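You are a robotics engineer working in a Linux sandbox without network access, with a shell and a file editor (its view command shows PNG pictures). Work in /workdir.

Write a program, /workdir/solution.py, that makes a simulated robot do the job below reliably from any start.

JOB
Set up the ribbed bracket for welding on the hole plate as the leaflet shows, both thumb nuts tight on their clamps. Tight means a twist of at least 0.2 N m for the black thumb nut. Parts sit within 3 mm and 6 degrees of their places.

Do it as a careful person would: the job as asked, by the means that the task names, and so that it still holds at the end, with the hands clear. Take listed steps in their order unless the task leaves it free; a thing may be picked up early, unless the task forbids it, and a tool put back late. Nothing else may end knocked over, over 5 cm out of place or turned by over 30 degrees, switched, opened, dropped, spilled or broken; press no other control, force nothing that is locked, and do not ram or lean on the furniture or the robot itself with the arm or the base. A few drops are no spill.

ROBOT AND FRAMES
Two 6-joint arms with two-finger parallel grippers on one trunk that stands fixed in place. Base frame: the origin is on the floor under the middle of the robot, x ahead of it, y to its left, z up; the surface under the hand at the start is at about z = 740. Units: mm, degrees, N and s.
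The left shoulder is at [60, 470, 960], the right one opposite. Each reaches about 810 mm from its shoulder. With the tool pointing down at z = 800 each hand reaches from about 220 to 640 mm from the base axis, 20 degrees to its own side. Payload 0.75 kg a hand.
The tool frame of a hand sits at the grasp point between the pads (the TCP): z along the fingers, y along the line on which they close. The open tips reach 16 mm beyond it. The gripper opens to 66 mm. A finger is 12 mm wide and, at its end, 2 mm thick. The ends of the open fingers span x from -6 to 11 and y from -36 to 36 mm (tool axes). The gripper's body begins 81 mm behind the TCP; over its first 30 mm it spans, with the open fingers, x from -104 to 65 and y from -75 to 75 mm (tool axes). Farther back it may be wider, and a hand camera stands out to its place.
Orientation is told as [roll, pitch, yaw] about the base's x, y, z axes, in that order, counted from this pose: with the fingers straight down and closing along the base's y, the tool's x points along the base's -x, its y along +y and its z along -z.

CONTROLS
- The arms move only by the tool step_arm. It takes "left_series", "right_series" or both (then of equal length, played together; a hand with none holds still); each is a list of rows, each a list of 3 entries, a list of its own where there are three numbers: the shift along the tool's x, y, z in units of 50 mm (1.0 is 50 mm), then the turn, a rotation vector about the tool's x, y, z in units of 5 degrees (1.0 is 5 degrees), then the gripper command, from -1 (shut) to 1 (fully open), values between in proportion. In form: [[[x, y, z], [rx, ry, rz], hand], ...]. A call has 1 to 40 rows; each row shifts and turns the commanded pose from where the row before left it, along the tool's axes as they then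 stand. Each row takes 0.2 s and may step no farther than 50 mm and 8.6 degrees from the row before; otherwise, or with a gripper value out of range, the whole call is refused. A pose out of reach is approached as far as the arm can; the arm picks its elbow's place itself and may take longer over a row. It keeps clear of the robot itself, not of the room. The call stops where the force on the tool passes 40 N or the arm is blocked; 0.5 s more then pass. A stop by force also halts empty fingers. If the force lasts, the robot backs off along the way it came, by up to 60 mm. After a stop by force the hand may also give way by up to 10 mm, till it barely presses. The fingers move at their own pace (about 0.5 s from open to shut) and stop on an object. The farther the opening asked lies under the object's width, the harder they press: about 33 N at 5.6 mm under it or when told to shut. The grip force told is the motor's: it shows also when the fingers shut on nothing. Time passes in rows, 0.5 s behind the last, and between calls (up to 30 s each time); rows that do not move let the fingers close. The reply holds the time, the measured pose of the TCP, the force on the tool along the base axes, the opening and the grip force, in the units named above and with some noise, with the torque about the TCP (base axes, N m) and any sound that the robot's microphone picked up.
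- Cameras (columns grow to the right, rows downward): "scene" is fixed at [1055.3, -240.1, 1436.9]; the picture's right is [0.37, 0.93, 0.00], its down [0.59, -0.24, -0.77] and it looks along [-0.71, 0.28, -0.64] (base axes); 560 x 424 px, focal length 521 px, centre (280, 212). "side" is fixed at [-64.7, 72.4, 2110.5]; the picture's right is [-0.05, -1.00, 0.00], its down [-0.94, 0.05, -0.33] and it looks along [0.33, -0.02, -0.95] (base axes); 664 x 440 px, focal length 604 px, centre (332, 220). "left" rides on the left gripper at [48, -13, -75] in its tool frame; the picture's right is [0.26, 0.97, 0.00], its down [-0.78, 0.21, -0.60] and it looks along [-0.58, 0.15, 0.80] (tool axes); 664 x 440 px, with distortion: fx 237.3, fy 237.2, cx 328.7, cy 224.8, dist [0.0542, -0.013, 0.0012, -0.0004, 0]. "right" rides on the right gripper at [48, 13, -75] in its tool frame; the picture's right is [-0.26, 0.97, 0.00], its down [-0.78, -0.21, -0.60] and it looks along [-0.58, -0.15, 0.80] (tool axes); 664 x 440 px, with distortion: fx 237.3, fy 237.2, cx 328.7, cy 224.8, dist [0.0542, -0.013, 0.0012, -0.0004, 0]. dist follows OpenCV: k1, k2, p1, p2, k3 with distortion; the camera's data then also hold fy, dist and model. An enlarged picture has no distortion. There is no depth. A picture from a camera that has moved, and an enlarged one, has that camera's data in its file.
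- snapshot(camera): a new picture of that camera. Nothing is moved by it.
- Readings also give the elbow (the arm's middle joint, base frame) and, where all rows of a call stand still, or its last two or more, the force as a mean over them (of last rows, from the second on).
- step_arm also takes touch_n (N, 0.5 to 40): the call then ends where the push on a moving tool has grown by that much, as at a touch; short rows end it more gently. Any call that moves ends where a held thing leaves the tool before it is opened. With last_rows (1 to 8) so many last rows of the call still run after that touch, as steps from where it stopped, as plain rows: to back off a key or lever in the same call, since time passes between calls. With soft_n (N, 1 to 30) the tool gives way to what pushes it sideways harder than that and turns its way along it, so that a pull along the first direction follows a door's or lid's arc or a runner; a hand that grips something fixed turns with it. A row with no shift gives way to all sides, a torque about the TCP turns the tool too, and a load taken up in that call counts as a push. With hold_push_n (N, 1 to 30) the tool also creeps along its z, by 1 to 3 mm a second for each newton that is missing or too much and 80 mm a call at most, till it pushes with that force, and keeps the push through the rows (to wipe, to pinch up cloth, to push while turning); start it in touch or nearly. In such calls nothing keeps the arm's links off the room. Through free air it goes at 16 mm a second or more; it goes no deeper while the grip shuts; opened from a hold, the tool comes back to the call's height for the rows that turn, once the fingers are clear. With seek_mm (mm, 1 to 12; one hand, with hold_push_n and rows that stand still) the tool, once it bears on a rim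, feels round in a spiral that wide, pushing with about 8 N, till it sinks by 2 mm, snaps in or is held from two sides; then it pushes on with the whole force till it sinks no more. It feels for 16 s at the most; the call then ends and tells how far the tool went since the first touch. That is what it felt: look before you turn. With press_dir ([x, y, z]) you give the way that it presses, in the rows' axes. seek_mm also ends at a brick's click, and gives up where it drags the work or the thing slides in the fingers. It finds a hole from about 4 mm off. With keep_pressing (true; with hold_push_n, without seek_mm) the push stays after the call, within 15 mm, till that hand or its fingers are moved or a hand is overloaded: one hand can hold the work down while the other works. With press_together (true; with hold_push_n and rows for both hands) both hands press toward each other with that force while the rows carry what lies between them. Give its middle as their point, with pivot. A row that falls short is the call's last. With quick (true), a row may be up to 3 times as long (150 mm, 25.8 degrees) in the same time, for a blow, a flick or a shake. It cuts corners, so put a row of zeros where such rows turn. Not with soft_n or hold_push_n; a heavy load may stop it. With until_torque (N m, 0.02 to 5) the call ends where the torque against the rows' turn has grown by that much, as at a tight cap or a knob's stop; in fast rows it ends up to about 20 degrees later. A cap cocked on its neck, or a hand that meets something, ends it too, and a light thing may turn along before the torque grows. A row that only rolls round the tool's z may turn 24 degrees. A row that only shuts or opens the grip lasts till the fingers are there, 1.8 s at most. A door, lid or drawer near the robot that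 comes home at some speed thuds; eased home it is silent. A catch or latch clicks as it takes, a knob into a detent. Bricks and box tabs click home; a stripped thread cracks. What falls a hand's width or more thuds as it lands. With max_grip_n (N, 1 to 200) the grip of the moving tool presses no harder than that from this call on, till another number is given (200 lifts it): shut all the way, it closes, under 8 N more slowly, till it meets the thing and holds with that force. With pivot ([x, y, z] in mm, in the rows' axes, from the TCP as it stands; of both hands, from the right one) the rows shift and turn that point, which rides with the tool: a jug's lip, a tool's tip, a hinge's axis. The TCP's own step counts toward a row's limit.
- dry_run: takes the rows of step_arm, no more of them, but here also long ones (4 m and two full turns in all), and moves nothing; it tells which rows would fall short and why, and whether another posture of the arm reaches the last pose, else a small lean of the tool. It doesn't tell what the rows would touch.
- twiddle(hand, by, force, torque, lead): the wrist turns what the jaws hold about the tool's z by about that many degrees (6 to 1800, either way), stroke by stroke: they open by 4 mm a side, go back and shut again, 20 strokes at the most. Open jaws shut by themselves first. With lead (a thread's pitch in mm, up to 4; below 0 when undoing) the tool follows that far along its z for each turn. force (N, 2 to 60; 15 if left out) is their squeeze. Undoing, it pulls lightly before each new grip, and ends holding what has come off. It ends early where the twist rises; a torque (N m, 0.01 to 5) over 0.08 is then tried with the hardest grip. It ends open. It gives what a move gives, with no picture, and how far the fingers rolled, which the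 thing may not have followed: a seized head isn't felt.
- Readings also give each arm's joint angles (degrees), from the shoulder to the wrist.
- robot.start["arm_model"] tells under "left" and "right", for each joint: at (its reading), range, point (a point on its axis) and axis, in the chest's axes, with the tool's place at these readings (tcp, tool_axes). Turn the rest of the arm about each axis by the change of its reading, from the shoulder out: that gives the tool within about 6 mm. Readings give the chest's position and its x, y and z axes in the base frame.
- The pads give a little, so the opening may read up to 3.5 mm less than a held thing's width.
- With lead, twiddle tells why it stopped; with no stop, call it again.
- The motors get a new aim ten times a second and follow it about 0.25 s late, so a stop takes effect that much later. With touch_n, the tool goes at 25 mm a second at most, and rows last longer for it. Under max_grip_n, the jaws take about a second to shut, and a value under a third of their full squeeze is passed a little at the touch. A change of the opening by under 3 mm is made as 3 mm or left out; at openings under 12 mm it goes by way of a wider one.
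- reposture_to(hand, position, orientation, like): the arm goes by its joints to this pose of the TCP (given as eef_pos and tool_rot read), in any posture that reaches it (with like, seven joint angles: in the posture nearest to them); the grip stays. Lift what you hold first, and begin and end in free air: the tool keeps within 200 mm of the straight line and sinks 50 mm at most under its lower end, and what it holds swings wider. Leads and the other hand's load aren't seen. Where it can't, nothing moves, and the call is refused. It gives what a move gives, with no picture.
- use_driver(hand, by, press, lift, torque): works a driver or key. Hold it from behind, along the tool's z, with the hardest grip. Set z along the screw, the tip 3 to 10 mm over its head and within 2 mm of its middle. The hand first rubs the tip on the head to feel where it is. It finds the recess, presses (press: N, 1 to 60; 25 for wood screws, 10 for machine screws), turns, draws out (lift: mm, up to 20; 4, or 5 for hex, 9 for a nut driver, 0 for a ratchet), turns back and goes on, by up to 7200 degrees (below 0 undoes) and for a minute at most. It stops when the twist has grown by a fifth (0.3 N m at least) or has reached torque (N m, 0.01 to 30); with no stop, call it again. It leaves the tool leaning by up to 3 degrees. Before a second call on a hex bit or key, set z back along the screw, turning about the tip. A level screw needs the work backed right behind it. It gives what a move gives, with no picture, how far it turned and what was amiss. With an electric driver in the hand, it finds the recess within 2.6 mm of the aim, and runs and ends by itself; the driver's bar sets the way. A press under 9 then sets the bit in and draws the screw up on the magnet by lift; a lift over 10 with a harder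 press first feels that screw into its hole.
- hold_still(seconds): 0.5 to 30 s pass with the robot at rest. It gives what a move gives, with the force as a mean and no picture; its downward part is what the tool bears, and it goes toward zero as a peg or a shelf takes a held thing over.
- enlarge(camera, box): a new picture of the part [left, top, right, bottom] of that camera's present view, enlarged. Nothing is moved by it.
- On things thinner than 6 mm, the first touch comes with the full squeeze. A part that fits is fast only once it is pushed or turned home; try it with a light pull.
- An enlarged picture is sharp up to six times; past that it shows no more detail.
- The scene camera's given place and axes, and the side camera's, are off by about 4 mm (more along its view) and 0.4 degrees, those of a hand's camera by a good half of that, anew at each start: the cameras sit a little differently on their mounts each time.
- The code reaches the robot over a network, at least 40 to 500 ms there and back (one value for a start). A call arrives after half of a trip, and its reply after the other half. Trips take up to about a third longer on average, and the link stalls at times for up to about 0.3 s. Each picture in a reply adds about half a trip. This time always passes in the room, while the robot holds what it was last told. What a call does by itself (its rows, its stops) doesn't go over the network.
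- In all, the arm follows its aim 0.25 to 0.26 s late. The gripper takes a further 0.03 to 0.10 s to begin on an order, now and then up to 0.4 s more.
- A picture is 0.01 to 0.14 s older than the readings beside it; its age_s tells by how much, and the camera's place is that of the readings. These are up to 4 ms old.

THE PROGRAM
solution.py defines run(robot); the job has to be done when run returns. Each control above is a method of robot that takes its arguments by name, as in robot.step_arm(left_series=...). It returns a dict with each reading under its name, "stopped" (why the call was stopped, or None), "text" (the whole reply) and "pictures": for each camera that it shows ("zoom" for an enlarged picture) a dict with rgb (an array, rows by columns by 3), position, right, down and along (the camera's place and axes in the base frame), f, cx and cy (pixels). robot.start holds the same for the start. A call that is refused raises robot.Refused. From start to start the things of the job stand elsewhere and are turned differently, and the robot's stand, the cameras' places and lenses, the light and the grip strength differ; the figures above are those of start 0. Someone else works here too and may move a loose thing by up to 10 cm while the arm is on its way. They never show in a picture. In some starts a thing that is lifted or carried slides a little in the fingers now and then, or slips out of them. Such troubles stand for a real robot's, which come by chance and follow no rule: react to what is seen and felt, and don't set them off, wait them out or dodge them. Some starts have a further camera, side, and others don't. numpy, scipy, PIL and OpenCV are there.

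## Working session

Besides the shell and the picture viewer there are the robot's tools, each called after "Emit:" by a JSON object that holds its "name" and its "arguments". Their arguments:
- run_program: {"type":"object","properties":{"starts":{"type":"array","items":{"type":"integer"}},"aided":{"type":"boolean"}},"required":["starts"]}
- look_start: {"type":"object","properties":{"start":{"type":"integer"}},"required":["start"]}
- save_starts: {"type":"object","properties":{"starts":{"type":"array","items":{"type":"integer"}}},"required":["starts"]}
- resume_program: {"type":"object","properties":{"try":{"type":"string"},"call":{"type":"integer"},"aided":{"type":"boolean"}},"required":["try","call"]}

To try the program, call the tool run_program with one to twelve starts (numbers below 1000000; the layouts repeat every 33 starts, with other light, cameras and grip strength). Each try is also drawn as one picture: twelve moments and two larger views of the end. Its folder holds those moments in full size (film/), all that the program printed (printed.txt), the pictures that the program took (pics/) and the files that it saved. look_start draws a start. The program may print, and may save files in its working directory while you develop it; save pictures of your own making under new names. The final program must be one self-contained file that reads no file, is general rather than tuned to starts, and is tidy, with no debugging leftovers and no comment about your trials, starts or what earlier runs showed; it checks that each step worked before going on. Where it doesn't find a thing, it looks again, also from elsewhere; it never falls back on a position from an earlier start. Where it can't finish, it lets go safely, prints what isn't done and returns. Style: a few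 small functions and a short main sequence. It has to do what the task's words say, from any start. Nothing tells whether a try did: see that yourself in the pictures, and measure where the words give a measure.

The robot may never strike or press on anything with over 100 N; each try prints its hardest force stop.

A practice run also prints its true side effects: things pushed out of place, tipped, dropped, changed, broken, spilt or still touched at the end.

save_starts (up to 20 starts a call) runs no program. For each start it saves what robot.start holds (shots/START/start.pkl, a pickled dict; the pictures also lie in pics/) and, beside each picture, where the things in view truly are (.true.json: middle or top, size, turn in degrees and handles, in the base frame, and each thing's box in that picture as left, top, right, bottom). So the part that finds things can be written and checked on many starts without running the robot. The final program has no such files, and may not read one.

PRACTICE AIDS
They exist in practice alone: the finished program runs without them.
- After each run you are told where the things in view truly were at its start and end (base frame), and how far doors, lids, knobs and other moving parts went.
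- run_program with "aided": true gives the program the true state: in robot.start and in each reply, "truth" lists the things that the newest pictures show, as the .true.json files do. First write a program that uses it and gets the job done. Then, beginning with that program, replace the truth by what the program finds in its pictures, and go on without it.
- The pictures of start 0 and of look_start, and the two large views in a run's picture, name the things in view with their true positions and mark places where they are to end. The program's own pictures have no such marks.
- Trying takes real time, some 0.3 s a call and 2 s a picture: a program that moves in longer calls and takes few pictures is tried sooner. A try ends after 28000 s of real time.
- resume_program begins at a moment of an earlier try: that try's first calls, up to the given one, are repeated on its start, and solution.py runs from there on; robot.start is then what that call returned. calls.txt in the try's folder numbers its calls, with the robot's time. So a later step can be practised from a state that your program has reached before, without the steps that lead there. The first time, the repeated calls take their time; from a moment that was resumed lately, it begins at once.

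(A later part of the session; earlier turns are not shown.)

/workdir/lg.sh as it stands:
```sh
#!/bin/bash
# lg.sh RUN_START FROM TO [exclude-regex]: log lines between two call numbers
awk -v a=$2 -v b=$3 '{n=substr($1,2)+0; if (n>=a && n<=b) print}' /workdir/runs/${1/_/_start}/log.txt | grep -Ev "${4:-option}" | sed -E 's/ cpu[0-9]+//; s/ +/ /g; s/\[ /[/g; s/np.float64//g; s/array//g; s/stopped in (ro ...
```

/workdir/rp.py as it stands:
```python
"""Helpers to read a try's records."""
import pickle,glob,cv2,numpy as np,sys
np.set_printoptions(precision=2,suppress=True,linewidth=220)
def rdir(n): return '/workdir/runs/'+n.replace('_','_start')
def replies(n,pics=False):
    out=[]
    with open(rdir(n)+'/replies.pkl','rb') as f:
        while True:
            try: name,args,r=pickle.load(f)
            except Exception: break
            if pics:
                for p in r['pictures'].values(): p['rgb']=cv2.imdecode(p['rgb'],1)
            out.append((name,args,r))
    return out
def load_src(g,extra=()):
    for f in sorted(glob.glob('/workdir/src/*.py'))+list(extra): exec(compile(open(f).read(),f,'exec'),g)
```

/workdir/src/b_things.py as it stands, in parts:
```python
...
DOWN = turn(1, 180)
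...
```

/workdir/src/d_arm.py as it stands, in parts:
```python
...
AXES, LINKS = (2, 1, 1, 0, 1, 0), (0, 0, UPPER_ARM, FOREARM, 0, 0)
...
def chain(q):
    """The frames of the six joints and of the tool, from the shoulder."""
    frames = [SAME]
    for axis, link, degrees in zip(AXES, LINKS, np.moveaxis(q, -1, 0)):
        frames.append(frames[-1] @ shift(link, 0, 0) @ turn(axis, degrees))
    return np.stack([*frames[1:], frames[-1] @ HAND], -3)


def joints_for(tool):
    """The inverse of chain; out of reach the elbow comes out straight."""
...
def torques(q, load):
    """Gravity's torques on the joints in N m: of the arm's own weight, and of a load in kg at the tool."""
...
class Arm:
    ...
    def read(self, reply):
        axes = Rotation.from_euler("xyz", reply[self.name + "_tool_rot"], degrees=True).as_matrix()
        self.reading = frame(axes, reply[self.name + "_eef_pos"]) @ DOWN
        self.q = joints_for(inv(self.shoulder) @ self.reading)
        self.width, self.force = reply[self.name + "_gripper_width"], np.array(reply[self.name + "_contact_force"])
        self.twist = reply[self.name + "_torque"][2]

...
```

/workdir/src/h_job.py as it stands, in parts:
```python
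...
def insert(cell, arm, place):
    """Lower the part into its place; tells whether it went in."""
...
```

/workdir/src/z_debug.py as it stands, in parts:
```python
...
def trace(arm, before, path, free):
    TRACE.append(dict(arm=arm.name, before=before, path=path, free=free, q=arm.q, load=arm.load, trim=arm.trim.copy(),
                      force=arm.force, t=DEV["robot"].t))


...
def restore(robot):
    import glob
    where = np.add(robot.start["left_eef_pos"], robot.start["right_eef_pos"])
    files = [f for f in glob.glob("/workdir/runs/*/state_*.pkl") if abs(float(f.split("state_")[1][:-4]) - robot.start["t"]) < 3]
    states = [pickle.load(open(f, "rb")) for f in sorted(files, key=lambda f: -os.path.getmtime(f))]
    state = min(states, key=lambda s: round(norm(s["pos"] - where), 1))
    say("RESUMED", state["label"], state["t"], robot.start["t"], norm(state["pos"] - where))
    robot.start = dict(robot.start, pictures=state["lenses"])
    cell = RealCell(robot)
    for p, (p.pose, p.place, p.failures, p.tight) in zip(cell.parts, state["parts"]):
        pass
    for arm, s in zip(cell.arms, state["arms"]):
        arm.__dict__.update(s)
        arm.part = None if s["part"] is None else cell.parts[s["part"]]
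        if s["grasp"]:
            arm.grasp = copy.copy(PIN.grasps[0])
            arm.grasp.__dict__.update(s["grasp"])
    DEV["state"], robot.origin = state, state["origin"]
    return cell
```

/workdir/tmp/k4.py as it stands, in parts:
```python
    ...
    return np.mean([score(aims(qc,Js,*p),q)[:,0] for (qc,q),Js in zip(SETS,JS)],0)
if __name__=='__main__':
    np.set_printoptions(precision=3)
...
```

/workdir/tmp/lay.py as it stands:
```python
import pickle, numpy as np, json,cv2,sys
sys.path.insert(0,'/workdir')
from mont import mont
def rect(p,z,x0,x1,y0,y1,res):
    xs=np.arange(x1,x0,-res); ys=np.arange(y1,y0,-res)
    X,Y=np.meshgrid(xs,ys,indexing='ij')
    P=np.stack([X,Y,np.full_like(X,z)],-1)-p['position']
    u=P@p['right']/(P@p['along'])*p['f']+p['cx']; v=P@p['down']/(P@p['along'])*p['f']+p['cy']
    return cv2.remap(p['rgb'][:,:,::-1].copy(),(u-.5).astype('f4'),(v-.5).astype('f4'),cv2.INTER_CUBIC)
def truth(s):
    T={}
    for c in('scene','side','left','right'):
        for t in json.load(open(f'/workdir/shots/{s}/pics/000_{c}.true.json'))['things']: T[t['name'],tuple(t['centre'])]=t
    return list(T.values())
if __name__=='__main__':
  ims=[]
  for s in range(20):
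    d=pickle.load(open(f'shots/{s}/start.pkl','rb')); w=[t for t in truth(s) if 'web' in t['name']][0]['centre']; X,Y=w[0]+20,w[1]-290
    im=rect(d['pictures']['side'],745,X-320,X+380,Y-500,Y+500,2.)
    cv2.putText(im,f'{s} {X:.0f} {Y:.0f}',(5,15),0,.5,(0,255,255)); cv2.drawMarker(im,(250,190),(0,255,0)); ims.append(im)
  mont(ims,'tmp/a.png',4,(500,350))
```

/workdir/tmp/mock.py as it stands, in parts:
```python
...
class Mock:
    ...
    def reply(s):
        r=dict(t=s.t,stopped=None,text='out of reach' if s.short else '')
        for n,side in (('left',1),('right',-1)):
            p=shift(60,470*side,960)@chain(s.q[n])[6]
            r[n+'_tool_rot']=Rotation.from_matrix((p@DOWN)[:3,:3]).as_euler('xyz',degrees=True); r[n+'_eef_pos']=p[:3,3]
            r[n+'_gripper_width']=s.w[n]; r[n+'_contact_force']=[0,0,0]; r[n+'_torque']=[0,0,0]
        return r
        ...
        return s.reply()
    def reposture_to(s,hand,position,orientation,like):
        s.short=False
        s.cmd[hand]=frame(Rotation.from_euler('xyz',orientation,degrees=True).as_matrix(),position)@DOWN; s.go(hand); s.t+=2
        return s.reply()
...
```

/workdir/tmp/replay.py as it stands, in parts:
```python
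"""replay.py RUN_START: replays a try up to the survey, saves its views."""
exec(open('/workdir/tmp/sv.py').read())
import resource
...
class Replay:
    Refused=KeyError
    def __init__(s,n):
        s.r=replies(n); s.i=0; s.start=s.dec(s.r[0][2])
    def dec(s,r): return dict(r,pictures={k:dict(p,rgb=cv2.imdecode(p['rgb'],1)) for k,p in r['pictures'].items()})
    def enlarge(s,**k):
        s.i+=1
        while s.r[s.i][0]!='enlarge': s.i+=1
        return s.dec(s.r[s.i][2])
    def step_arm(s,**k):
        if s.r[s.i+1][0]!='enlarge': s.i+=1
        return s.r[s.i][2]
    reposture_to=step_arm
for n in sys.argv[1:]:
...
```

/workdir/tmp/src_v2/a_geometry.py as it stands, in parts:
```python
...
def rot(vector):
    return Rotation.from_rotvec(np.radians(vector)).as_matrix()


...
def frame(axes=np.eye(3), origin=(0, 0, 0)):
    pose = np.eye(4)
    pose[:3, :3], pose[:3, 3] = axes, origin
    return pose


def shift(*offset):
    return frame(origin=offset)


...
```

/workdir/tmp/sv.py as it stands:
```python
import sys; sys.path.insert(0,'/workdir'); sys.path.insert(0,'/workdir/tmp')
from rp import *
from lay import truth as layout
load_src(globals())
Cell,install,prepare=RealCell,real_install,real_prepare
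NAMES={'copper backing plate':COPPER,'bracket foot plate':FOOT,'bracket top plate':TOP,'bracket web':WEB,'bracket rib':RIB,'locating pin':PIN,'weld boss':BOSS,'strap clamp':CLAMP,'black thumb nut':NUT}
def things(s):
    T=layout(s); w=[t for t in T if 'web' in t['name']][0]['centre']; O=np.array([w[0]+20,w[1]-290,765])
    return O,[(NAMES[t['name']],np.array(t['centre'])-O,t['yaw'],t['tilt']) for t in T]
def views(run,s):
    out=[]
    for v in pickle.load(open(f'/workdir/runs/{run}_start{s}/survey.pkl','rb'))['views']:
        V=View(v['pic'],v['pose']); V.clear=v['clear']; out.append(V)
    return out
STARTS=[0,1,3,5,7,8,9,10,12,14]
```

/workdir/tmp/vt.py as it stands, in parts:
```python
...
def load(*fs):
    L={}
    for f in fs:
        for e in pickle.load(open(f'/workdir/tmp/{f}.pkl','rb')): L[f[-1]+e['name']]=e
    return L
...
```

```bash
cd /workdir; pgrep -fa watchdog; ./lg.sh 024_5 131 166 "register|held" | head -50; python3 - <<'EOF'
import sys; sys.path.insert(0,'/workdir')
from rp import *
r=replies('024_5')
for i in range(138,166):
    n,a,p=r[i]
    if n=='enlarge': continue
    rows=a.get('right_series',[])
    print(i,n,len(rows),np.array(p['right_eef_pos']),np.array(p['right_joint angles'])[[0,1,3,4,5,6]],np.array(p['right_contact_force']),(p['stopped'] or '')[:18])
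print(r[157][2]['text'][-500:])
EOF
```

```text
49 [watchdogd]
[131 t315] confirm copper plate #46 score 0.90 n345 [-0.26 0.65 0.17 -0.31 0.16 0.18]
[131 t315] confirmed copper plate [0.93 0.78] <[0, 0, 2] y90.0 t0>
[131 t315] CHECKPOINT foot plate call 131
[131 t315] plan foot plate 1.69 ('right', 'fit', ([0. , 0. , 2.5]), 56, 30, 30)
[133 t320] close foot plate #47 score 0.68 n623 [-0.25 0.35 0.57 0.26 -0.8 0.07]
[133 t320] settle right 3 7.45 [0.06 -0.81 -29.81 0.09 -0.84 -0.09]
[134 t323] settle right 2 1.02 [1.04 -1.02 0.01 -0.3 -0.28 0.16]
[135 t324] settle right 1 1.01 [1.29 0.62 0.89 0.2 -0.26 -0.04]
[136 t326] settle right 0 0.72 [0.89 0.5 0.79 0.19 -0.17 0.01]
[136 t326] settle right 3 9.68 [0.89 0.5 -14.56 0.19 -0.17 0.01]
[137 t328] settle right 2 1.30 [1.68 0.74 0.06 0.24 -0.35 -0.13]
[138 t329] settle right 1 0.96 [0.54 -1.24 -1.02 -0.4 0.04 -0.18]
[139 t330] gripped right 55.80 56 [-0.33 1.24 1.01 0.39 -0.04 0.18]
[141 t333] leg foot plate 0.93 fit
[143 t338] settle right 3 4.20 [-0.86 -0.1 -9.6 0.43 -0.47 -0.14]
[144 t341] settle right 2 0.19 [-0.05 -0.08 -0.25 0.01 0.05 0.1 ]
[145 t341] settle right 3 0.34 [-0.14 0.15 -0.19 0.07 0.39 0.12]
[146 t344] sink foot plate 18.00 0 21.71 [1.48 1.42 -0.08 0.75 -0.06 -0.28]
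[147 t349] STOPPED step_arm row 18 40N
[149 t352] sink foot plate 18.00 1.50 15.61 [0.98 0.8 -0.03 0.24 -0.29 0.07]
[150 t354] sink foot plate 11.70 0 15.32 [0.83 1.22 -0.06 0.55 -0.29 0.09]
[151 t356] STOPPED step_arm row 6 40N
[153 t360] sink foot plate 11.70 1.50 15.62 [0.53 1.32 -0.06 0.55 -0.3 0.09]
[154 t363] STOPPED step_arm row 6 40N
[156 t366] sink foot plate 11.70 3 15.82 [0.96 1.22 -0.05 0.44 -0.38 0.13]
[157 t368] STOPPED step_arm row 5 40N
[158 t370] STOPPED step_arm row 3 40N
[159 t372] STOPPED step_arm row 6 40N
[159 t372] MISHAP the right arm was stopped: row 6 40N
[161 t375] STOPPED step_arm row 4 40N
[162 t377] STOPPED step_arm row 6 40N
[163 t379] STOPPED step_arm row 6 40N
[163 t379] RECOVERY FAILED the right arm was stopped: row 6 40N
[163 t379] leg foot plate 0.90 fit
[164 t381] STOPPED step_arm row 4 40N
[165 t382] STOPPED step_arm row 3 40N
[166 t384] STOPPED step_arm row 3 40N
[166 t384] MISHAP the right arm was stopped: row 3 40N
138 step_arm 2 [ 430.5 -246.   761.7] [ 17.9  33.9 110.2  52.2  38.8  63.5] [-4.7 -1.   3.6] 
139 step_arm 1 [ 430.7 -246.   761.7] [ 17.9  33.9 110.2  52.2  38.8  63.5] [-3.9 -1.5  4.2] 
140 step_arm 7 [ 430.6 -244.5  798. ] [ 17.9  28.7 110.3  48.3  42.4  68.8] [ 11.7   4.7 -14.1] 
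142 step_arm 18 [441.4  63.5 819.8] [ 48.5  57.3  48.6  25.7  52.1 128.8] [-13.8 -15.9  -0.1] 
144 step_arm 4 [440.8  63.4 810.4] [ 48.6  57.4  50.3  26.2  49.7 128. ] [-4.5 -6.1  0.4] 
146 step_arm 6 [442.3  64.9 803.9] [ 48.4  58.3  50.2  27.5  48.7 127.1] [-18.9 -20.1   6.7] 
147 step_arm 22 [440.1  62.6 792.2] [ 48.5  59.   50.8  27.2  48.1 126.7] [ 0.3  0.6 -1.2] stopped in row 18 
148 step_arm 5 [441.3  64.2 799.6] [ 48.4  58.9  49.6  27.2  49.4 126.9] [ 12.   14.  -20.8] 
149 step_arm 3 [441.8  64.3 797.8] [ 48.5  58.9  50.1  27.2  48.5 126.7] [ 22.   24.6 -13.6] 
150 step_arm 5 [441.7  64.7 797.5] [ 48.5  58.8  50.3  27.5  48.2 126.4] [ 6.6  7.8 -1.1] 
151 step_arm 22 [441.5  64.7 797.3] [ 48.5  58.8  50.3  27.2  48.2 126.6] [ 2.3  3.  -0.3] stopped in row 6 (
152 step_arm 6 [441.4  64.7 797.5] [ 48.5  58.8  50.4  27.5  48.2 126.4] [-14.2 -14.9  -3.9] 
153 step_arm 5 [441.4  64.8 797.8] [ 48.5  58.8  50.3  27.5  48.3 126.5] [-10.2 -12.1  -2.8] 
154 step_arm 22 [440.8  63.5 794.9] [ 48.5  58.8  50.8  27.5  48.  126.3] [-6.6 -6.2 -1.7] stopped in row 6 (
155 step_arm 4 [441.8  64.4 797.5] [ 48.5  58.8  50.3  27.1  48.2 126.7] [-12.2 -14.6  -4.9] 
156 step_arm 5 [441.8  64.7 798. ] [ 48.5  58.8  50.2  27.3  48.3 126.6] [-4.5 -5.9 -2. ] 
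157 step_arm 6 [440.3  63.6 799.5] [ 48.5  58.8  49.8  27.   49.5 127.4] [ 5.5  5.7 -1.5] stopped in row 5 (
158 step_arm 5 [440.8  63.  796.9] [ 48.5  58.8  50.3  26.9  48.8 127.2] [ 6.2  6.1 -1.3] stopped in row 3 (
159 step_arm 9 [440.2  63.5 797.9] [ 48.5  58.7  50.2  27.2  49.  127.2] [-4.1 -4.7 -1.6] stopped in row 6 (
160 step_arm 0 [440.2  63.4 797.7] [ 48.5  58.7  50.2  27.2  49.  127.2] [-4.8 -5.5 -1.4] 
161 step_arm 7 [440.1  62.4 797.8] [ 48.5  58.7  50.1  26.8  49.3 127.3] [ 7.4  8.3 -1.5] stopped in row 4 (
162 step_arm 9 [440.1  62.3 799.4] [ 48.4  58.7  49.9  26.9  49.7 127.4] [ 6.8  7.5 -1. ] stopped in row 6 (
163 step_arm 12 [440.   62.8 802.9] [ 48.4  58.6  49.3  26.8  50.6 127.8] [ 6.6  6.3 -2.3] stopped in row 6 (
164 step_arm 7 [440.3  62.9 803. ] [ 48.4  58.6  49.3  26.8  50.4 127.8] [ 4.3  5.1 -0.9] stopped in row 4 (
165 step_arm 7 [440.2  62.4 800.9] [ 48.4  58.6  49.8  27.   50.1 127.5] [ 6.1  8.  -1.5] stopped in row 3 (
h: 55.8
right_finger_force: 32.8
right_joint angles: [48.5, 58.8, 0.0, 49.8, 27.0, 49.5, 127.4]
right_elbow: [251.0, -254.9, 1065.0]
right joints allow a turn about the tool's z of: [40.0, -300.0]
chest position: [0.0, -0.1, 960.0]
chest axes: [[1.0, 0.0, -0.0001], [0.0, 1.0, 0.0], [0.0001, 0.0, 1.0]]
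stops so far: 4, the hardest at 40 N
stopped in row 5 (right hand): the force on the tool passed its limit at 40 N (the readings are from after the stop); the commanded pose is now the measured one
```

```bash
cd /workdir; cat > tmp/w1.py <<'EOF'
exec(open('/workdir/tmp/sv.py').read())
def rd(p,n):
    return frame(Rotation.from_euler("xyz",p[n+"_tool_rot"],degrees=True).as_matrix(),p[n+"_eef_pos"])@DOWN
def table(run,n):
    sh=shift(60,470 if n=='left' else -470,960); cmd=None; out=[]; since=0
    for i,(name,a,p) in enumerate(replies(run)):
        if name=='reposture_to' and a['hand']==n:
            cmd=frame(Rotation.from_euler("xyz",a['orientation'],degrees=True).as_matrix(),a['position'])@DOWN; since=0
        elif name=='step_arm' and n+'_series' in a and cmd is not None:
            for s,r,g in a[n+'_series']: cmd=cmd@frame(rot(np.array(r)*5),np.array(s)*50)
        else: continue
        R=rd(p,n); q=joints_for(inv(sh)@R)
        if p['stopped']: cmd=R; since+=1
        fr=sh@chain(q); F=np.array(p[n+'_contact_force']); T=np.array(p[n+'_torque'])
        tau=np.array([fr[k,:3,ax]@(T+np.cross(R[:3,3]-fr[k,:3,3],F)/1000) for k,ax in enumerate(AXES)])
        out.append(np.r_[i,since,bool(p['stopped']),q,joints_for(inv(sh)@cmd)-q,tau,torques(q,0)[0],F])
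    return np.array(out)
if __name__=='__main__':
  for run in ('024_9','024_4','024_17','024_5'):
    for n in ('left','right'):
        D=table(run,n); D=D[D[:,1]==0]
        s=''
        for j in range(6):
            X=np.c_[D[:,15+j],D[:,21+j],np.ones(len(D))]; y=D[:,9+j]
            c=np.linalg.lstsq(X,y,rcond=None)[0]; e=y-X@c
            s+=f' | {c[0]:.2f} {c[1]:.2f} {c[2]:.2f} e{e.std():.2f} d{np.diff(e).std()/1.41:.2f}'
        print(run,n[0],len(D),s)
EOF
python3 tmp/w1.py
```

```text
024_9 l 552  | -0.00 0.00 -0.12 e0.26 d0.14 | -0.24 -0.40 0.92 e0.82 d0.52 | -0.14 1.65 -4.24 e0.80 d0.36 | 0.04 -2.30 0.39 e0.25 d0.15 | 0.02 -1.50 -0.66 e0.48 d0.26 | 0.71 0.00 -0.02 e0.40 d0.24
024_9 r 246  | 0.01 0.00 -0.02 e0.18 d0.12 | -0.21 -0.11 -0.17 e0.70 d0.56 | -0.07 -0.03 -0.30 e0.32 d0.27 | -0.04 -1.25 0.09 e0.24 d0.19 | 0.00 -0.35 -0.16 e0.31 d0.25 | -1.54 0.00 0.00 e0.35 d0.29
024_4 l 65  | -0.02 0.00 0.05 e0.12 d0.11 | -0.24 -0.04 -0.60 e0.52 d0.50 | -0.09 -0.21 0.33 e0.35 d0.28 | -0.06 -1.19 -0.06 e0.29 d0.24 | -0.00 -0.39 -0.07 e0.27 d0.23 | -1.85 0.00 0.06 e0.35 d0.29
024_4 r 94  | -0.04 0.00 0.03 e0.19 d0.15 | -0.27 -0.12 -0.34 e0.73 d0.66 | -0.09 0.05 -0.09 e0.48 d0.32 | -0.32 -1.38 0.19 e0.27 d0.26 | -0.03 -1.27 -0.22 e0.33 d0.27 | 0.28 0.00 -0.12 e0.31 d0.31
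024_17 l 44  | -0.04 0.00 -0.01 e0.17 d0.17 | -0.24 0.00 -0.77 e0.46 d0.46 | -0.16 -0.24 0.33 e0.32 d0.30 | -0.13 -1.21 0.01 e0.16 d0.14 | -0.00 -0.46 -0.05 e0.26 d0.22 | -0.82 0.00 -0.04 e0.24 d0.25
024_17 r 89  | -0.00 0.00 -0.01 e0.14 d0.11 | -0.22 -0.03 -0.68 e0.53 d0.53 | -0.09 -0.01 -0.18 e0.35 d0.29 | -0.30 -1.14 0.07 e0.20 d0.17 | -0.03 -0.83 -0.20 e0.26 d0.24 | 1.15 0.00 -0.01 e0.28 d0.21
024_5 l 61  | -0.03 0.00 0.05 e0.18 d0.15 | -0.19 -0.07 -0.38 e0.60 d0.55 | -0.10 -0.12 -0.00 e0.34 d0.28 | -0.29 -0.85 0.04 e0.18 d0.14 | 0.01 -0.11 -0.14 e0.30 d0.28 | -0.92 0.00 0.09 e0.23 d0.20
024_5 r 40  | -0.03 0.00 -0.07 e0.15 d0.15 | -0.24 0.01 -0.90 e0.58 d0.61 | -0.09 -0.08 -0.05 e0.34 d0.34 | -0.20 -1.02 0.07 e0.26 d0.23 | -0.04 -0.64 -0.02 e0.27 d0.28 | -0.62 0.00 -0.04 e0.37 d0.31
```

```bash
cd /workdir; cat > tmp/w2.py <<'EOF'
exec(open('/workdir/tmp/w1.py').read().split("if __name__")[0])
D=table('024_5','right')
for d in D[-75:-22]: print(int(d[0]),int(d[2]),'q',d[4:6],'d',d[9:15],'tau',d[15:21],'F',d[27:30].round(0))
EOF
python3 tmp/w2.py | sed 's/  */ /g'
```

```text
47 0 q [-48.74 49.29] d [ 0.07 -0.48 -0.52 0.23 -0.01 0.39] tau [ 0.08 2. 5.09 -0.52 3.32 -0.01] F [ -8. -17. -6.]
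49 0 q [-71.42 86.06] d [-0.31 -1.38 -0.02 0.11 -0.03 -0.29] tau [-0.41 0.12 -4.3 0.3 -2.65 0.05] F [13. 9. 2.]
51 0 q [-53.4 57.21] d [ 0.11 -0.25 -1.06 0.08 0.23 0.1 ] tau [ 0.34 1.05 4.54 -0.11 3.01 -0.02] F [-14. -10. -4.]
53 0 q [-57.35 63.35] d [-0.3 -1.88 -0.08 0.09 -0.01 -0.25] tau [-0.28 -0.19 -4.39 0. -3.16 0.06] F [17. 5. 2.]
55 0 q [-43.92 44.55] d [-0.13 0.06 -1.65 0.15 0.16 0.63] tau [ 1.46 0.99 4.87 -0.43 4.43 -0.05] F [-20. -4. -2.]
57 0 q [-38.04 39.43] d [-0.16 -0.57 -0.78 0.44 -0.01 0.03] tau [ 1.39 1.2 3.97 -0.49 3.51 -0.07] F [-16. -8. -3.]
59 0 q [-99.81 105. ] d [-0.43 -0.9 -0.34 -0.06 0.54 -0.56] tau [ 0.12 -0.18 -3.42 0.18 -2.19 0.02] F [10. 1. 3.]
112 0 q [-45.4 86.72] d [ 0.29 -0.51 -0.44 -0.27 -0.26 0.46] tau [-0.78 0.63 3.88 0.23 2.64 -0.04] F [-7. -9. 4.]
114 0 q [-41.17 87. ] d [ 0.11 -0.2 -0.84 -0. 0.02 0.48] tau [-0.95 0.71 4.02 -0.02 2.68 -0.04] F [-6. -9. 5.]
115 0 q [-39.46 86.73] d [ 0.01 -0.3 -0.76 -0.16 0.08 0.63] tau [-0.65 0.74 3.81 0.36 2.51 0.01] F [-7. -8. 4.]
116 0 q [-39.34 86.52] d [ 0.06 -0.43 -0.55 -0.24 -0.03 0.55] tau [-0.53 -0.16 4.13 0.2 2.74 -0.04] F [ -9. -10. 7.]
117 0 q [-43.93 86.41] d [-0.05 -2.41 -0.57 -0.21 0.13 -0.11] tau [ 0.2 4.45 1.59 0.5 -1.43 -0.02] F [ -0. 0. -13.]
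119 0 q [-21.95 37.68] d [-0.22 -1.33 -0.29 0.94 -0.86 -0.33] tau [ 2.17 3.88 6.75 -0.53 4.94 -0.08] F [-17. -19. -0.]
121 0 q [-21.84 40.49] d [-0.21 -1.42 -0.47 0.44 0.04 0.1 ] tau [ 0.28 0.98 0.87 -0.21 0.28 -0.08] F [-2. -2. -1.]
122 0 q [-21.81 40. ] d [-0.04 -2.33 -1. 0.23 0.03 0.22] tau [ 1.14 5.83 5.32 -0.7 2.34 -0.06] F [-8. -8. -7.]
124 0 q [-20.67 39.81] d [ 0.06 -1.05 0.04 0.43 -0.33 -0.03] tau [-0.14 -1.76 -1.32 0.18 -0.32 -0.01] F [2. 2. 2.]
125 0 q [-19.88 40.14] d [-0.08 -0.98 -0.24 0.54 -0.22 -0.03] tau [ 0.06 -0.58 -0.23 -0.08 0.18 -0.06] F [0. 0. 1.]
126 0 q [-19.17 40.09] d [-0.04 -0.79 -0.6 0.59 -0.72 -0.33] tau [ 1.92 1.09 4.68 -0.3 4.08 -0.1 ] F [-15. -16. 5.]
128 0 q [-19.16 40.13] d [-0. -1.61 -0.26 0.03 0.25 -0.01] tau [ 0.46 2.15 2.03 -0.2 0.9 -0.02] F [-4. -4. -2.]
129 0 q [-19.14 40.05] d [-0.02 -1.63 -0.19 0.13 0.1 -0.03] tau [-2.08 -1.32 -4.73 0.07 -3.73 -0.08] F [16. 16. -4.]
130 0 q [-22.92 38.74] d [-0.07 -2.99 0.08 0.57 -0.21 -0.39] tau [-0.72 3.95 0.71 -0.3 -1.23 0.06] F [ 5. 6. -8.]
132 0 q [-51.12 98.36] d [-0.3 -0.41 0.32 0.3 -0.03 0.01] tau [-0.56 -2.34 -1.73 0.29 0.02 -0.03] F [ 2. -1. 5.]
134 0 q [-47.11 99.22] d [-0.13 -0.48 0.2 -0.09 -0.04 0.07] tau [-0.59 -2.53 -1.79 0.31 0.03 -0.04] F [ 2. -1. 6.]
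135 0 q [-47.11 99.22] d [-0.12 -1.25 -0.4 0.2 0.03 -0.17] tau [ 0. 1.36 1.36 -0.21 0.38 0.06] F [-2. -1. -2.]
136 0 q [-47.12 99.21] d [-0.12 -1.24 -0.4 0.45 0.2 -0.36] tau [ 0.09 1.48 1.51 -0.26 0.46 0.05] F [-2. -1. -2.]
137 0 q [-44.9 99.03] d [-0.11 -0.36 -0.5 0.81 -0.16 -0.66] tau [ 0.89 -0.48 2.68 -0.47 1.85 -0.05] F [-8. -3. 6.]
138 0 q [-44.9 99.01] d [-0.12 -0.66 -0.4 -0.28 -0.11 0.44] tau [ 0.83 -0.47 1.34 -0.26 1.07 -0.08] F [-5. -1. 4.]
139 0 q [-44.88 98.97] d [-0.11 -0.68 -0.35 -0.25 -0.13 0.41] tau [ 0.31 -0.9 0.91 -0.12 0.79 0.02] F [-4. -2. 4.]
140 0 q [-50.08 99.06] d [-0.08 -2.54 -0.03 -0.11 0.29 0.38] tau [-1.11 3.71 -2. 0.22 -2.75 0.07] F [ 12. 5. -14.]
142 0 q [-21.5 37.34] d [ 0.07 -1.33 -0.37 0.57 -0.88 -0.29] tau [ 1.45 3.29 5.62 -0.56 4.12 -0.07] F [-14. -16. -0.]
144 0 q [-21.4 39.17] d [-0.01 -1.12 0.01 0.67 -0.58 -0.36] tau [ 0.15 1.06 2.01 -0.28 1.49 -0.01] F [-4. -6. 0.]
146 0 q [-20.47 38.91] d [-0.08 -0.62 -0.62 0.09 -0.54 -0.2 ] tau [ 2.33 -0.13 4.74 -0.23 4.45 -0.02] F [-19. -20. 7.]
147 1 q [-19.74 39.47] d [0. 0. 0. 0. 0. 0.] tau [0.05 0.73 0.32 0.06 0.02 0.08] F [ 0. 1. -1.]
148 0 q [-19.91 38.43] d [-0.12 -3.69 -0.15 0.22 -0.74 0.04] tau [-1.19 10.4 2.5 -0.95 -2.28 -0. ] F [ 12. 14. -21.]
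149 0 q [-19.89 38.78] d [-0.05 -2.43 0.17 0.28 -0.37 0.13] tau [-2.3 3.59 -3.75 -0.31 -5.03 -0.08] F [ 22. 25. -14.]
150 0 q [-19.93 39.05] d [-0.06 -0.53 -0.08 0.33 -0.59 0.03] tau [-0.36 -0.59 -1.97 0.06 -1.37 -0.07] F [ 7. 8. -1.]
151 1 q [-19.95 39.04] d [0. 0. 0. 0. 0. 0.] tau [-0.18 -0.46 -0.94 0.14 -0.72 0.07] F [ 2. 3. -0.]
152 0 q [-19.99 39.16] d [-0.11 -0.54 -0.85 0.07 -0.21 0.1 ] tau [ 1.83 5.65 6.68 -0.78 3.7 -0.1 ] F [-14. -15. -4.]
153 0 q [-20. 39.12] d [-0.09 -0.47 -0.8 0.1 -0.36 0.13] tau [ 0.77 4.29 5.14 -0.68 2.85 -0.03] F [-10. -12. -3.]
154 1 q [-19.92 39.44] d [0. 0. 0. 0. 0. 0.] tau [ 1. 2.4 2.85 -0.1 1.54 0.09] F [-7. -6. -2.]
155 0 q [-19.97 39.06] d [-0.07 -0.58 -0.75 0.42 -0.25 -0. ] tau [ 0.85 6.11 6.69 -0.73 3.5 0.04] F [-12. -15. -5.]
156 0 q [-19.94 38.93] d [-0.08 -0.52 -0.62 0.52 -0.58 -0.02] tau [ 0.28 2.94 3.14 -0.61 1.84 -0.05] F [-4. -6. -2.]
157 1 q [-20.01 38.57] d [0. 0. 0. 0. 0. 0.] tau [-0.7 -0.06 -1.32 0.09 -1.11 0.06] F [ 6. 6. -2.]
158 1 q [-19.99 39.02] d [0. 0. 0. 0. 0. 0.] tau [-0.86 -0.33 -1.61 -0.08 -1.27 -0.05] F [ 6. 6. -1.]
159 1 q [-19.95 38.79] d [0. 0. 0. 0. 0. 0.] tau [ 0.31 2. 2.19 -0.14 1.15 0.09] F [-4. -5. -2.]
161 1 q [-20.05 38.89] d [0. 0. 0. 0. 0. 0.] tau [-0.66 -0.6 -2.2 -0.01 -1.69 -0.07] F [ 7. 8. -2.]
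162 1 q [-20.13 38.74] d [0. 0. 0. 0. 0. 0.] tau [-0.66 -0.75 -2.1 0.03 -1.54 -0.05] F [ 7. 8. -1.]
163 1 q [-20.19 38.15] d [0. 0. 0. 0. 0. 0.] tau [-1.03 0.32 -1.3 -0.03 -1.29 0.03] F [ 7. 6. -2.]
164 1 q [-20.18 38.12] d [0. 0. 0. 0. 0. 0.] tau [-0.29 -0.26 -1.22 0.16 -0.93 0.05] F [ 4. 5. -1.]
165 1 q [-20.11 38.4 ] d [0. 0. 0. 0. 0. 0.] tau [-0.09 -0.38 -1.87 0.25 -1.41 0.01] F [ 6. 8. -2.]
166 1 q [-20.15 38.49] d [0. 0. 0. 0. 0. 0.] tau [-0.71 -0.82 -1.87 0.15 -1.32 0.06] F [ 6. 6. -0.]
168 1 q [-20.17 38.82] d [0. 0. 0. 0. 0. 0.] tau [-0.53 0. -1.51 0.16 -1.28 0.05] F [ 6. 7. -2.]
169 1 q [-20.21 38.81] d [0. 0. 0. 0. 0. 0.] tau [-0.98 -0.08 -1.52 0.03 -1.3 0.05] F [ 6. 6. -2.]
```

```bash
cd /workdir; cat > tmp/w3.py <<'EOF'
exec(open('/workdir/tmp/sv.py').read())
T=pickle.load(open(rdir(sys.argv[1])+'/trace.pkl','rb'))
for t in T:
    if float(sys.argv[2])<t['t']<float(sys.argv[3]):
        print(f"{t['t']:.0f} {t['arm'][0]} {'F' if t['free'] else 'c'} L{t['load']} n{len(t['path'])} q",t['q'][1:3].round(0),'move',(t['path'][-1]-t['before'])[:3].round(1),'miss',(t['path'][-1]-t['q']),'trim',t['trim'][:3],'F',t['force'].round(0))
EOF
python3 tmp/w3.py 024_5 268 366 | sed 's/  */ /g'
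```

```text
268 l c L0.0 n5 q [-41. 65.] move [-0. -4.2 -1.7] miss [ 0.01 0.15 -0.38 0. 0.46 -0.2 ] trim [0.1 0.02 0.25] F [ 4. -3. -8.]
275 l F L0.0 n14 q [-100. 105.] move [ 40.5 -59.2 39.9] miss [ 0.27 -0.03 -0.07 -0.1 0.2 0.38] trim [0.1 0.02 0.25] F [9. 0. 4.]
280 r F L0.0 n17 q [-45. 87.] move [ 50.1 54.7 -18.3] miss [ 0.28 -0.25 0.41 -0.28 -0.31 0.64] trim [-0.13 -0.01 -0.2 ] F [-7. -9. 4.]
283 r F L0.0 n6 q [-41. 87.] move [0.1 4.3 0.1] miss [ 0.06 0.11 -0.2 0.04 0.04 0.26] trim [-0.08 -0.06 -0.03] F [-6. -9. 5.]
285 r c L0.0 n4 q [-39. 87.] move [ 0.1 1.7 -0.3] miss [ 0.05 -0.01 -0.07 -0.13 0.09 0.36] trim [-0.07 -0.04 -0.07] F [-7. -8. 4.]
289 r c L0.39 n6 q [-44. 86.] move [-0. -4.7 0.1] miss [ 0.02 -0.1 0.25 -0.31 -0.63 -0.24] trim [-0.07 -0.04 -0.07] F [ -0. 0. -13.]
298 r F L0.39 n32 q [-22. 38.] move [ -1.4 21.6 -47.8] miss [-0.06 -0.41 0.94 0.55 -0.47 -0.61] trim [-0.07 -0.04 -0.07] F [-17. -19. -0.]
301 r F L0.39 n4 q [-22. 40.] move [-0.2 0.1 2.2] miss [ 0.01 -0.01 -0.6 -0.26 0.65 0.33] trim [-0.08 -0.21 0.64] F [-2. -2. -1.]
302 r F L0.39 n1 q [-22. 40.] move [ 0. -0. -0.6] miss [ 0.03 -0.03 -0.11 -0.18 -0.03 0.22] trim [-0.07 -0.21 0.28] F [-8. -8. -7.]
305 r c L0.39 n5 q [-21. 40.] move [0.1 1.2 0.1] miss [ 0.04 0.04 0.31 -0.17 -0.12 0.07] trim [-0.07 -0.21 0.26] F [2. 2. 2.]
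307 r c L0.39 n4 q [-20. 40.] move [0. 0.9 0.3] miss [-0.01 0.11 -0. -0.07 -0.02 0.07] trim [-0.07 -0.21 0.26] F [0. 0. 1.]
309 r c L0.39 n4 q [-19. 40.] move [-0. 1. -0.] miss [ 0.04 0.3 0. -0.02 -0.53 -0.23] trim [-0.07 -0.21 0.26] F [-15. -16. 5.]
315 r c L0.0 n6 q [-23. 39.] move [ 0. -4.2 -0.7] miss [ 0.01 -0.41 0.65 0.38 -0.63 -0.43] trim [-0.07 -0.21 0.26] F [ 5. 6. -8.]
320 r F L0.0 n13 q [-51. 98.] move [-30.4 -28.2 59.7] miss [-0.09 0.03 0.06 -0.13 -0.18 0.11] trim [-0.07 -0.21 0.26] F [ 2. -1. 5.]
323 r F L0.0 n6 q [-47. 99.] move [-0. 4. 0.8] miss [-0.03 -0.04 -0.1 -0.49 -0.16 0.15] trim [-0.09 -0.21 0.27] F [ 2. -1. 6.]
324 r F L0.0 n1 q [-47. 99.] move [-0. -0. -0.1] miss [-0.02 -0.04 -0.1 0.29 -0.06 -0.27] trim [-0.09 -0.21 0.25] F [-2. -1. -2.]
326 r F L0.0 n1 q [-47. 99.] move [-0. -0. -0.1] miss [-0.03 -0.03 -0.08 0.25 0.02 -0.25] trim [-0.09 -0.21 0.24] F [-2. -1. -2.]
328 r c L0.0 n4 q [-45. 99.] move [-0. 2.3 -0.3] miss [-0.02 0.09 -0.1 0.55 -0.24 -0.51] trim [-0.09 -0.21 0.22] F [-8. -3. 6.]
329 r c L0.0 n1 q [-45. 99.] move [-0. 0.1 -0.1] miss [-0.03 0.09 -0.08 -0.54 -0.19 0.59] trim [-0.09 -0.21 0.22] F [-5. -1. 4.]
333 r c L0.41 n6 q [-50. 99.] move [-0. -5.2 0.2] miss [ 0.01 -0.04 0.12 -0.32 -0.28 0.39] trim [-0.09 -0.21 0.22] F [ 12. 5. -14.]
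338 r F L0.41 n17 q [-21. 37.] move [ 30.6 28.4 -61.1] miss [ 0.02 -0.22 0.59 0.36 -0.56 -0.27] trim [-0.09 -0.21 0.22] F [-14. -16. -0.]
341 r F L0.41 n3 q [-21. 39.] move [0.1 0.1 1.8] miss [-0.03 0.05 -0.04 0.1 0.06 -0.15] trim [-0.09 -0.26 0.58] F [-4. -6. 0.]
344 r c L0.41 n5 q [-20. 39.] move [-0.1 1.5 -0.3] miss [ 0.11 0.54 -0.01 -0.5 0.08 0.04] trim [-0.09 -0.25 0.57] F [-19. -20. 7.]
351 r c L0.41 n4 q [-20. 38.] move [-0. -0.3 -0.6] miss [ 0.06 -0.09 0.46 -0.14 -0.38 0.14] trim [-0.09 -0.25 0.57] F [ 12. 14. -21.]
352 r c L0.41 n2 q [-20. 39.] move [ 0.1 -0. 0.5] miss [ 0.01 -0.04 0.12 -0.08 0.25 0.25] trim [-0.09 -0.25 0.57] F [ 22. 25. -14.]
354 r c L0.41 n4 q [-20. 39.] move [0. 0.6 0.1] miss [ 0.04 0.62 -0.13 -0.26 0.03 0.26] trim [-0.09 -0.25 0.57] F [ 7. 8. -1.]
358 r c L0.41 n5 q [-20. 39.] move [-0.1 0.6 -0.1] miss [ 0.01 0.62 -0.24 -0.3 0.15 0.3 ] trim [-0.09 -0.25 0.57] F [-14. -15. -4.]
360 r c L0.41 n4 q [-20. 39.] move [ 0. 0.7 -0.2] miss [ 0.01 0.69 -0.2 -0.25 0.05 0.23] trim [-0.09 -0.25 0.57] F [-10. -12. -3.]
364 r c L0.41 n3 q [-20. 39.] move [ 0. 0.5 -0.5] miss [-0.01 0.57 -0.14 0.07 0.1 0.1 ] trim [-0.09 -0.25 0.57] F [-12. -15. -5.]
```

```bash
cd /workdir; cat > tmp/w4.py <<'EOF'
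exec(open('/workdir/tmp/w1.py').read().split("if __name__")[0])
r=replies(sys.argv[1]); n=sys.argv[2]
D=table(sys.argv[1],n)
for d in D:
    i=int(d[0])
    if int(sys.argv[3])<=i<=int(sys.argv[4]):
        p=r[i][2]; rows=np.array([x[0] for x in r[i][1].get(n+'_series',[[[0,0,0]]])])*50
        print(i,len(rows),'pos',np.array(p[n+'_eef_pos']),'q',d[4:6].round(1),'d',d[10:12].round(1),'F',d[27:30].round(0),'rows',norm(rows,axis=1)[:6].round(0),(p['stopped'] or '')[8:17])
EOF
python3 tmp/w4.py 024_6 right 110 150 | sed 's/  */ /g';  ./lg.sh 024_6 110 150 "register|held|settle|STOP" | cut -c1-110;python3 tmp/w4.py 024_7 right 128 156 | sed 's/  */ /g';  ./lg.sh 024_7 128 156 "register|held|settle|STOP" | cut -c1-110; python3 tmp/w4.py 024_5 right 185 200 | sed 's/  */ /g'
```

```text
111 34 pos [439.7 67.1 821.7] q [-22.3 38.4] d [-0.9 -0.6] F [-6. -6. 0.] rows [10. 16. 8. 4. 7. 10.] 
113 5 pos [439. 63.6 809. ] q [-20.9 38. ] d [-1.1 -0.8] F [-10. -11. 0.] rows [1. 4. 4. 2. 0.] 
115 2 pos [436.8 63.2 803.3] q [-21.1 39.5] d [0. 0.] F [-7. -9. -1.] rows [25. 0.] in row 2 
116 4 pos [438.1 63.3 803.5] q [-21.1 39.5] d [0. 0.] F [-0. -0. -2.] rows [46. 4. 2. 0.] in row 3 
117 5 pos [437.5 63.4 805.1] q [-21.2 39.4] d [0. 0.] F [-1. -1. -1.] rows [45. 2. 3. 1. 0.] in row 5 
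119 6 pos [436.2 61.8 808.3] q [-21.2 38.5] d [0. 0.] F [-0. -0. -1.] rows [25. 25. 8. 8. 4. 0.] in row 5 
120 6 pos [437.3 61.5 807.4] q [-21.4 39. ] d [0. 0.] F [-2. -2. -2.] rows [44. 5. 11. 5. 2. 0.] in row 3 
121 9 pos [437.1 61.5 808.8] q [-21.4 38.7] d [0. 0.] F [-4. -4. -2.] rows [47. 3. 1. 3. 8. 4.] in row 5 
122 6 pos [436. 59.5 806.4] q [-21.7 39.8] d [0. 0.] F [ 2. 2. -1.] rows [25. 25. 7. 7. 3. 0.] in row 3 
123 6 pos [436.4 59.7 815.7] q [-21.9 38.2] d [0. 0.] F [-3. -3. -1.] rows [28. 26. 8. 5. 3. 0.] in row 6 
124 7 pos [437.9 61.1 815.8] q [-22. 38.5] d [0. 0.] F [-6. -6. -2.] rows [43. 2. 4. 7. 2. 1.] in row 4 
126 4 pos [437.2 59.3 813.6] q [-22. 38.7] d [0. 0.] F [-1. -1. -1.] rows [49. 7. 4. 0.] in row 3 
127 6 pos [438.5 61.2 818.5] q [-22.1 38.1] d [0. 0.] F [-2. -2. -1.] rows [48. 4. 5. 4. 2. 0.] in row 5 
128 6 pos [438.6 60.9 821.2] q [-22.2 37.8] d [0. 0.] F [-2. -3. -1.] rows [42. 7. 4. 3. 1. 0.] in row 6 
129 4 pos [436.5 57.5 815.7] q [-22.2 38.6] d [0. 0.] F [2. 2. 0.] rows [25. 25. 4. 0.] in row 4 
130 5 pos [439.2 61.6 827.3] q [-22.4 36.9] d [-3.9 -0.3] F [ 17. 19. -19.] rows [48. 5. 5. 2. 0.] 
131 1 pos [439. 59.9 824. ] q [-22.4 37.4] d [0. 0.] F [-6. -6. -3.] rows [0.] (right ha
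133 3 pos [439.4 60.8 827.4] q [-22.5 37.1] d [-3.6 -0.8] F [ 18. 21. -22.] rows [48. 3. 0.] 
134 1 pos [439.9 60.1 826.6] q [-22.4 36.9] d [0. 0.] F [ 2. 3. -1.] rows [0.] (right ha
135 2 pos [441.7 61.5 832.9] q [-22.6 36.2] d [-3.4 -0.2] F [ 14. 17. -18.] rows [49. 0.] 
136 1 pos [440.5 59.6 828.5] q [-22.6 37. ] d [-2.2 -0.8] F [15. 16. -6.] rows [0.] 
137 4 pos [438.7 62.2 821.2] q [-23.1 40.2] d [-0.3 -1. ] F [-0. -0. -0.] rows [16. 8. 38. 0.] 
139 5 pos [438.5 64.5 809.1] q [-20.6 37.2] d [-0.9 -1.1] F [ -8. -11. -1.] rows [5. 4. 4. 2. 0.] 
141 5 pos [438. 65.2 797.2] q [-19.7 37.7] d [-1.2 0.4] F [2. 1. 1.] rows [7. 4. 4. 2. 0.] 
142 5 pos [437.8 64.6 790.2] q [-19.5 39. ] d [-0.8 -0.8] F [1. 2. 1.] rows [5. 6. 3. 2. 0.] 
143 5 pos [437.9 64.5 783. ] q [-18.7 38.8] d [-0.8 -1.2] F [-6. -8. 1.] rows [3. 2. 2. 1. 0.] 
144 5 pos [438. 64.6 779.4] q [-18.5 39. ] d [-0.3 -1. ] F [-16. -18. 5.] rows [4. 2. 2. 1. 0.] 
146 1 pos [437.8 64.3 779.5] q [-18.5 38.8] d [-1.2 -0.5] F [-10. -12. -1.] rows [6.] 
147 1 pos [437.3 65. 780.4] q [-18.5 38.9] d [-1.1 -0.5] F [-3. -3. 1.] rows [0.] 
148 7 pos [436.4 65. 822.6] q [-22.1 37.5] d [-2.7 -0.4] F [ 2. 3. -8.] rows [15. 10. 12. 11. 8. 4.] 
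150 14 pos [ 436.4 -245.5 801.2] q [-52.1 100.6] d [-0.3 0.1] F [2. 0. 5.] rows [ 4. 16. 27. 41. 41. 41.] 
[110 t218] leg copper plate 1.20 fit
[117 t232] MISHAP the right arm was stopped: row 5 40N
[121 t238] RECOVERY FAILED the right arm was stopped: row 5 40N
[121 t238] leg copper plate 0.86 fit
[124 t242] MISHAP the right arm was stopped: row 4 40N
[128 t248] RECOVERY FAILED the right arm was stopped: row 6 40N
[128 t248] leg copper plate 0.86 fit
[131 t253] MISHAP the right arm was stopped: stopped (right hand): the force on the tool passed its limit at 4
[134 t256] RECOVERY FAILED the right arm was stopped: stopped (right hand): the force on the tool passed its l
[134 t256] leg copper plate 0.86 fit
[141 t264] sink copper plate 22.00 0 18.89 [0.6 0.9 0. -0.03 0.32 0.07]
[142 t265] sink copper plate 15.13 0 11.94 [0.42 0.41 -0.06 0.34 -0.16 0.25]
[143 t267] sink copper plate 8.27 0 4.74 [0.53 0.36 -0.04 0.22 0. 0.04]
[144 t268] sink copper plate 1.40 0 1.12 [0.65 0.49 -0.04 0.24 -0.25 -0.02]
[145 t268] inserted copper plate 0.92 1.21 1.40
[149 t272] confirm copper plate #49 score 0.92 n339 [0.04 -0. 0.2 -0.27 -0.13 0.05]
[149 t272] confirmed copper plate [0.14 0.73] <[0, 0, 2] y90.0 t0>
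[149 t272] CHECKPOINT foot plate call 149
[149 t272] plan foot plate 1.69 ('right', 'fit', ([0. , 0. , 2.5]), 56, 30, 30)
129 5 pos [438.5 57.6 804.5] q [-23. 43.2] d [-0.9 -0.9] F [-16. -17. 1.] rows [6. 4. 4. 2. 0.] 
130 2 pos [439.3 56.9 804.4] q [-23.1 43.2] d [-3.3 -1.7] F [ 9. 11. -16.] rows [33. 0.] 
131 2 pos [439.3 57.3 805. ] q [-23. 43.] d [-3.2 -1.6] F [ 19. 21. -16.] rows [2. 0.] 
133 2 pos [439.7 58.9 807.9] q [-23.2 42.9] d [-3.3 -1.4] F [ 11. 13. -14.] rows [3. 0.] 
134 6 pos [440.8 59.4 800.7] q [-22.4 42.8] d [-0.4 -0.5] F [-14. -17. 3.] rows [33. 3. 5. 3. 2. 0.] 
135 22 pos [440.7 60.1 801. ] q [-22.3 42.5] d [-0.6 -0.9] F [ -7. -11. 3.] rows [ 2. 3. 24. 1. 2. 2.] 
136 5 pos [440.9 60.3 800.8] q [-22.3 42.8] d [-0.5 -0.5] F [3. 2. 6.] rows [2. 2. 2. 1. 0.] 
137 22 pos [438.6 57.5 789.1] q [-21.7 43.4] d [0. 0.] F [-4. -6. -1.] rows [ 5. 2. 24. 1. 3. 2.] in row 16
138 5 pos [438.6 56.8 786.3] q [-22. 44.9] d [0. 0.] F [-7. -6. -1.] rows [49. 2. 24. 29. 0.] in row 3 
139 8 pos [440.3 59.7 798.1] q [-22.1 42.6] d [-0.8 -1. ] F [-11. -13. -6.] rows [25. 25. 3. 4. 4. 28.] 
140 3 pos [440.3 59.8 798.5] q [-22. 42.4] d [-0.9 -0.1] F [-12. -13. -4.] rows [3. 2. 0.] 
141 5 pos [440.5 60.1 799.3] q [-21.9 42.1] d [-0.3 0.2] F [-6. -9. 4.] rows [2. 3. 3. 2. 0.] 
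142 22 pos [440. 58.7 798.7] q [-22.1 42.5] d [0. 0.] F [-10. -10. -1.] rows [ 5. 5. 24. 1. 2. 2.] in row 18
143 5 pos [440. 59.5 796.7] q [-22.3 43.7] d [-0.4 -1.4] F [-11. -12. -4.] rows [21. 4. 24. 27. 0.] 
144 5 pos [440.2 59.6 797. ] q [-22.2 43.4] d [ 0. -1.7] F [-16. -18. -1.] rows [6. 3. 3. 1. 0.] 
145 22 pos [439.7 57.6 794.8] q [-22.3 43.7] d [0. 0.] F [-11. -14. 0.] rows [ 3. 1. 24. 1. 3. 2.] in row 6 
146 4 pos [440.4 59.8 799.7] q [-22.3 42.9] d [-0.2 -1.2] F [-18. -22. -2.] rows [16. 4. 4. 0.] 
147 5 pos [440.6 59.9 798.6] q [-22.2 43.1] d [ 0. -0.8] F [ 0. -2. 3.] rows [3. 4. 4. 2. 0.] 
148 5 pos [440.7 59.2 801.4] q [-22.2 42.2] d [0. 0.] F [-1. -2. -1.] rows [45. 5. 4. 2. 0.] in row 5 
149 5 pos [440.7 60. 801.8] q [-22.2 42.2] d [0. 0.] F [ 2. 1. -1.] rows [47. 3. 8. 4. 0.] in row 3 
150 6 pos [440.2 59.8 801.1] q [-22.3 42.6] d [0. 0.] F [ 0. -0. -1.] rows [46. 2. 3. 7. 4. 0.] in row 3 
152 7 pos [441.8 60. 809.2] q [-22.3 40.7] d [0. 0.] F [ 3. 3. -1.] rows [26. 26. 7. 10. 7. 3.] in row 6 
153 6 pos [442.4 59.6 807.2] q [-22.3 41.2] d [0. 0.] F [-3. -5. -2.] rows [47. 9. 7. 5. 3. 0.] in row 3 
154 9 pos [438.9 57. 798.8] q [-22.4 43.1] d [0. 0.] F [-8. -8. -1.] rows [47. 3. 8. 4. 4. 4.] in row 3 
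155 7 pos [439. 57.2 805. ] q [-22.4 41.5] d [0. 0.] F [ -9. -11. 0.] rows [26. 26. 7. 11. 7. 4.] in row 5 
156 7 pos [441. 57.6 805.2] q [-22.4 41.7] d [0. 0.] F [-4. -4. -1.] rows [47. 4. 6. 7. 8. 2.] in row 4 
[134 t278] sink foot plate 18.00 0 21.28 [1.48 0.97 -0.09 0.36 -0.17 -0.06]
[136 t286] sink foot plate 18.00 1.50 21.43 [1.58 1.89 -0.14 0.59 -0.41 0.18]
[140 t295] sink foot plate 18.00 3 19.04 [0.98 1.36 -0.04 0.15 -0.1 0.09]
[141 t296] sink foot plate 11.94 0 19.89 [1.17 1.66 -0.06 0.24 0.08 0.19]
[144 t305] sink foot plate 11.94 1.50 17.72 [0.84 1.28 -0.2 0.81 -0.3 0.24]
[147 t310] sink foot plate 11.94 3 19.31 [1.25 1.56 -0.19 0.79 -0.21 0.19]
[150 t314] MISHAP the right arm was stopped: row 3 40N
[154 t320] RECOVERY FAILED the right arm was stopped: row 3 40N
[154 t320] leg foot plate 0.75 fit
185 6 pos [439.6 60.3 806.8] q [-20.6 37.9] d [0. 0.] F [ 9. 11. -1.] rows [26. 26. 8. 8. 4. 0.] in row 4 
186 8 pos [439.8 61.1 807.8] q [-20.7 37.9] d [0. 0.] F [ 5. 5. -1.] rows [25. 25. 5. 6. 7. 4.] in row 4 
187 10 pos [439.2 60.1 809.5] q [-20.7 37.5] d [0. 0.] F [ 1. 1. -2.] rows [48. 3. 3. 4. 4. 4.] in row 7 
189 6 pos [437.3 58.4 810.7] q [-20.7 36.9] d [0. 0.] F [ 7. 8. -3.] rows [25. 25. 8. 8. 4. 0.] in row 5 
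190 6 pos [437.8 58.1 807.9] q [-20.7 37.7] d [0. 0.] F [ 9. 9. -2.] rows [45. 5. 12. 5. 3. 0.] in row 3 
191 10 pos [436.9 58.1 806.7] q [-20.7 37.9] d [0. 0.] F [10. 11. -3.] rows [48. 2. 4. 4. 4. 4.] in row 3 
192 6 pos [435.9 55.8 809.3] q [-20.8 37.2] d [0. 0.] F [-2. -1. -3.] rows [26. 26. 9. 9. 4. 0.] in row 5 
193 7 pos [436.3 56.4 806.4] q [-20.8 37.9] d [0. 0.] F [11. 11. -2.] rows [45. 4. 6. 10. 4. 2.] in row 3 
194 10 pos [436.7 57.6 812.7] q [-20.9 37. ] d [0. 0.] F [ 3. 3. -1.] rows [48. 3. 4. 3. 2. 8.] in row 5 
```

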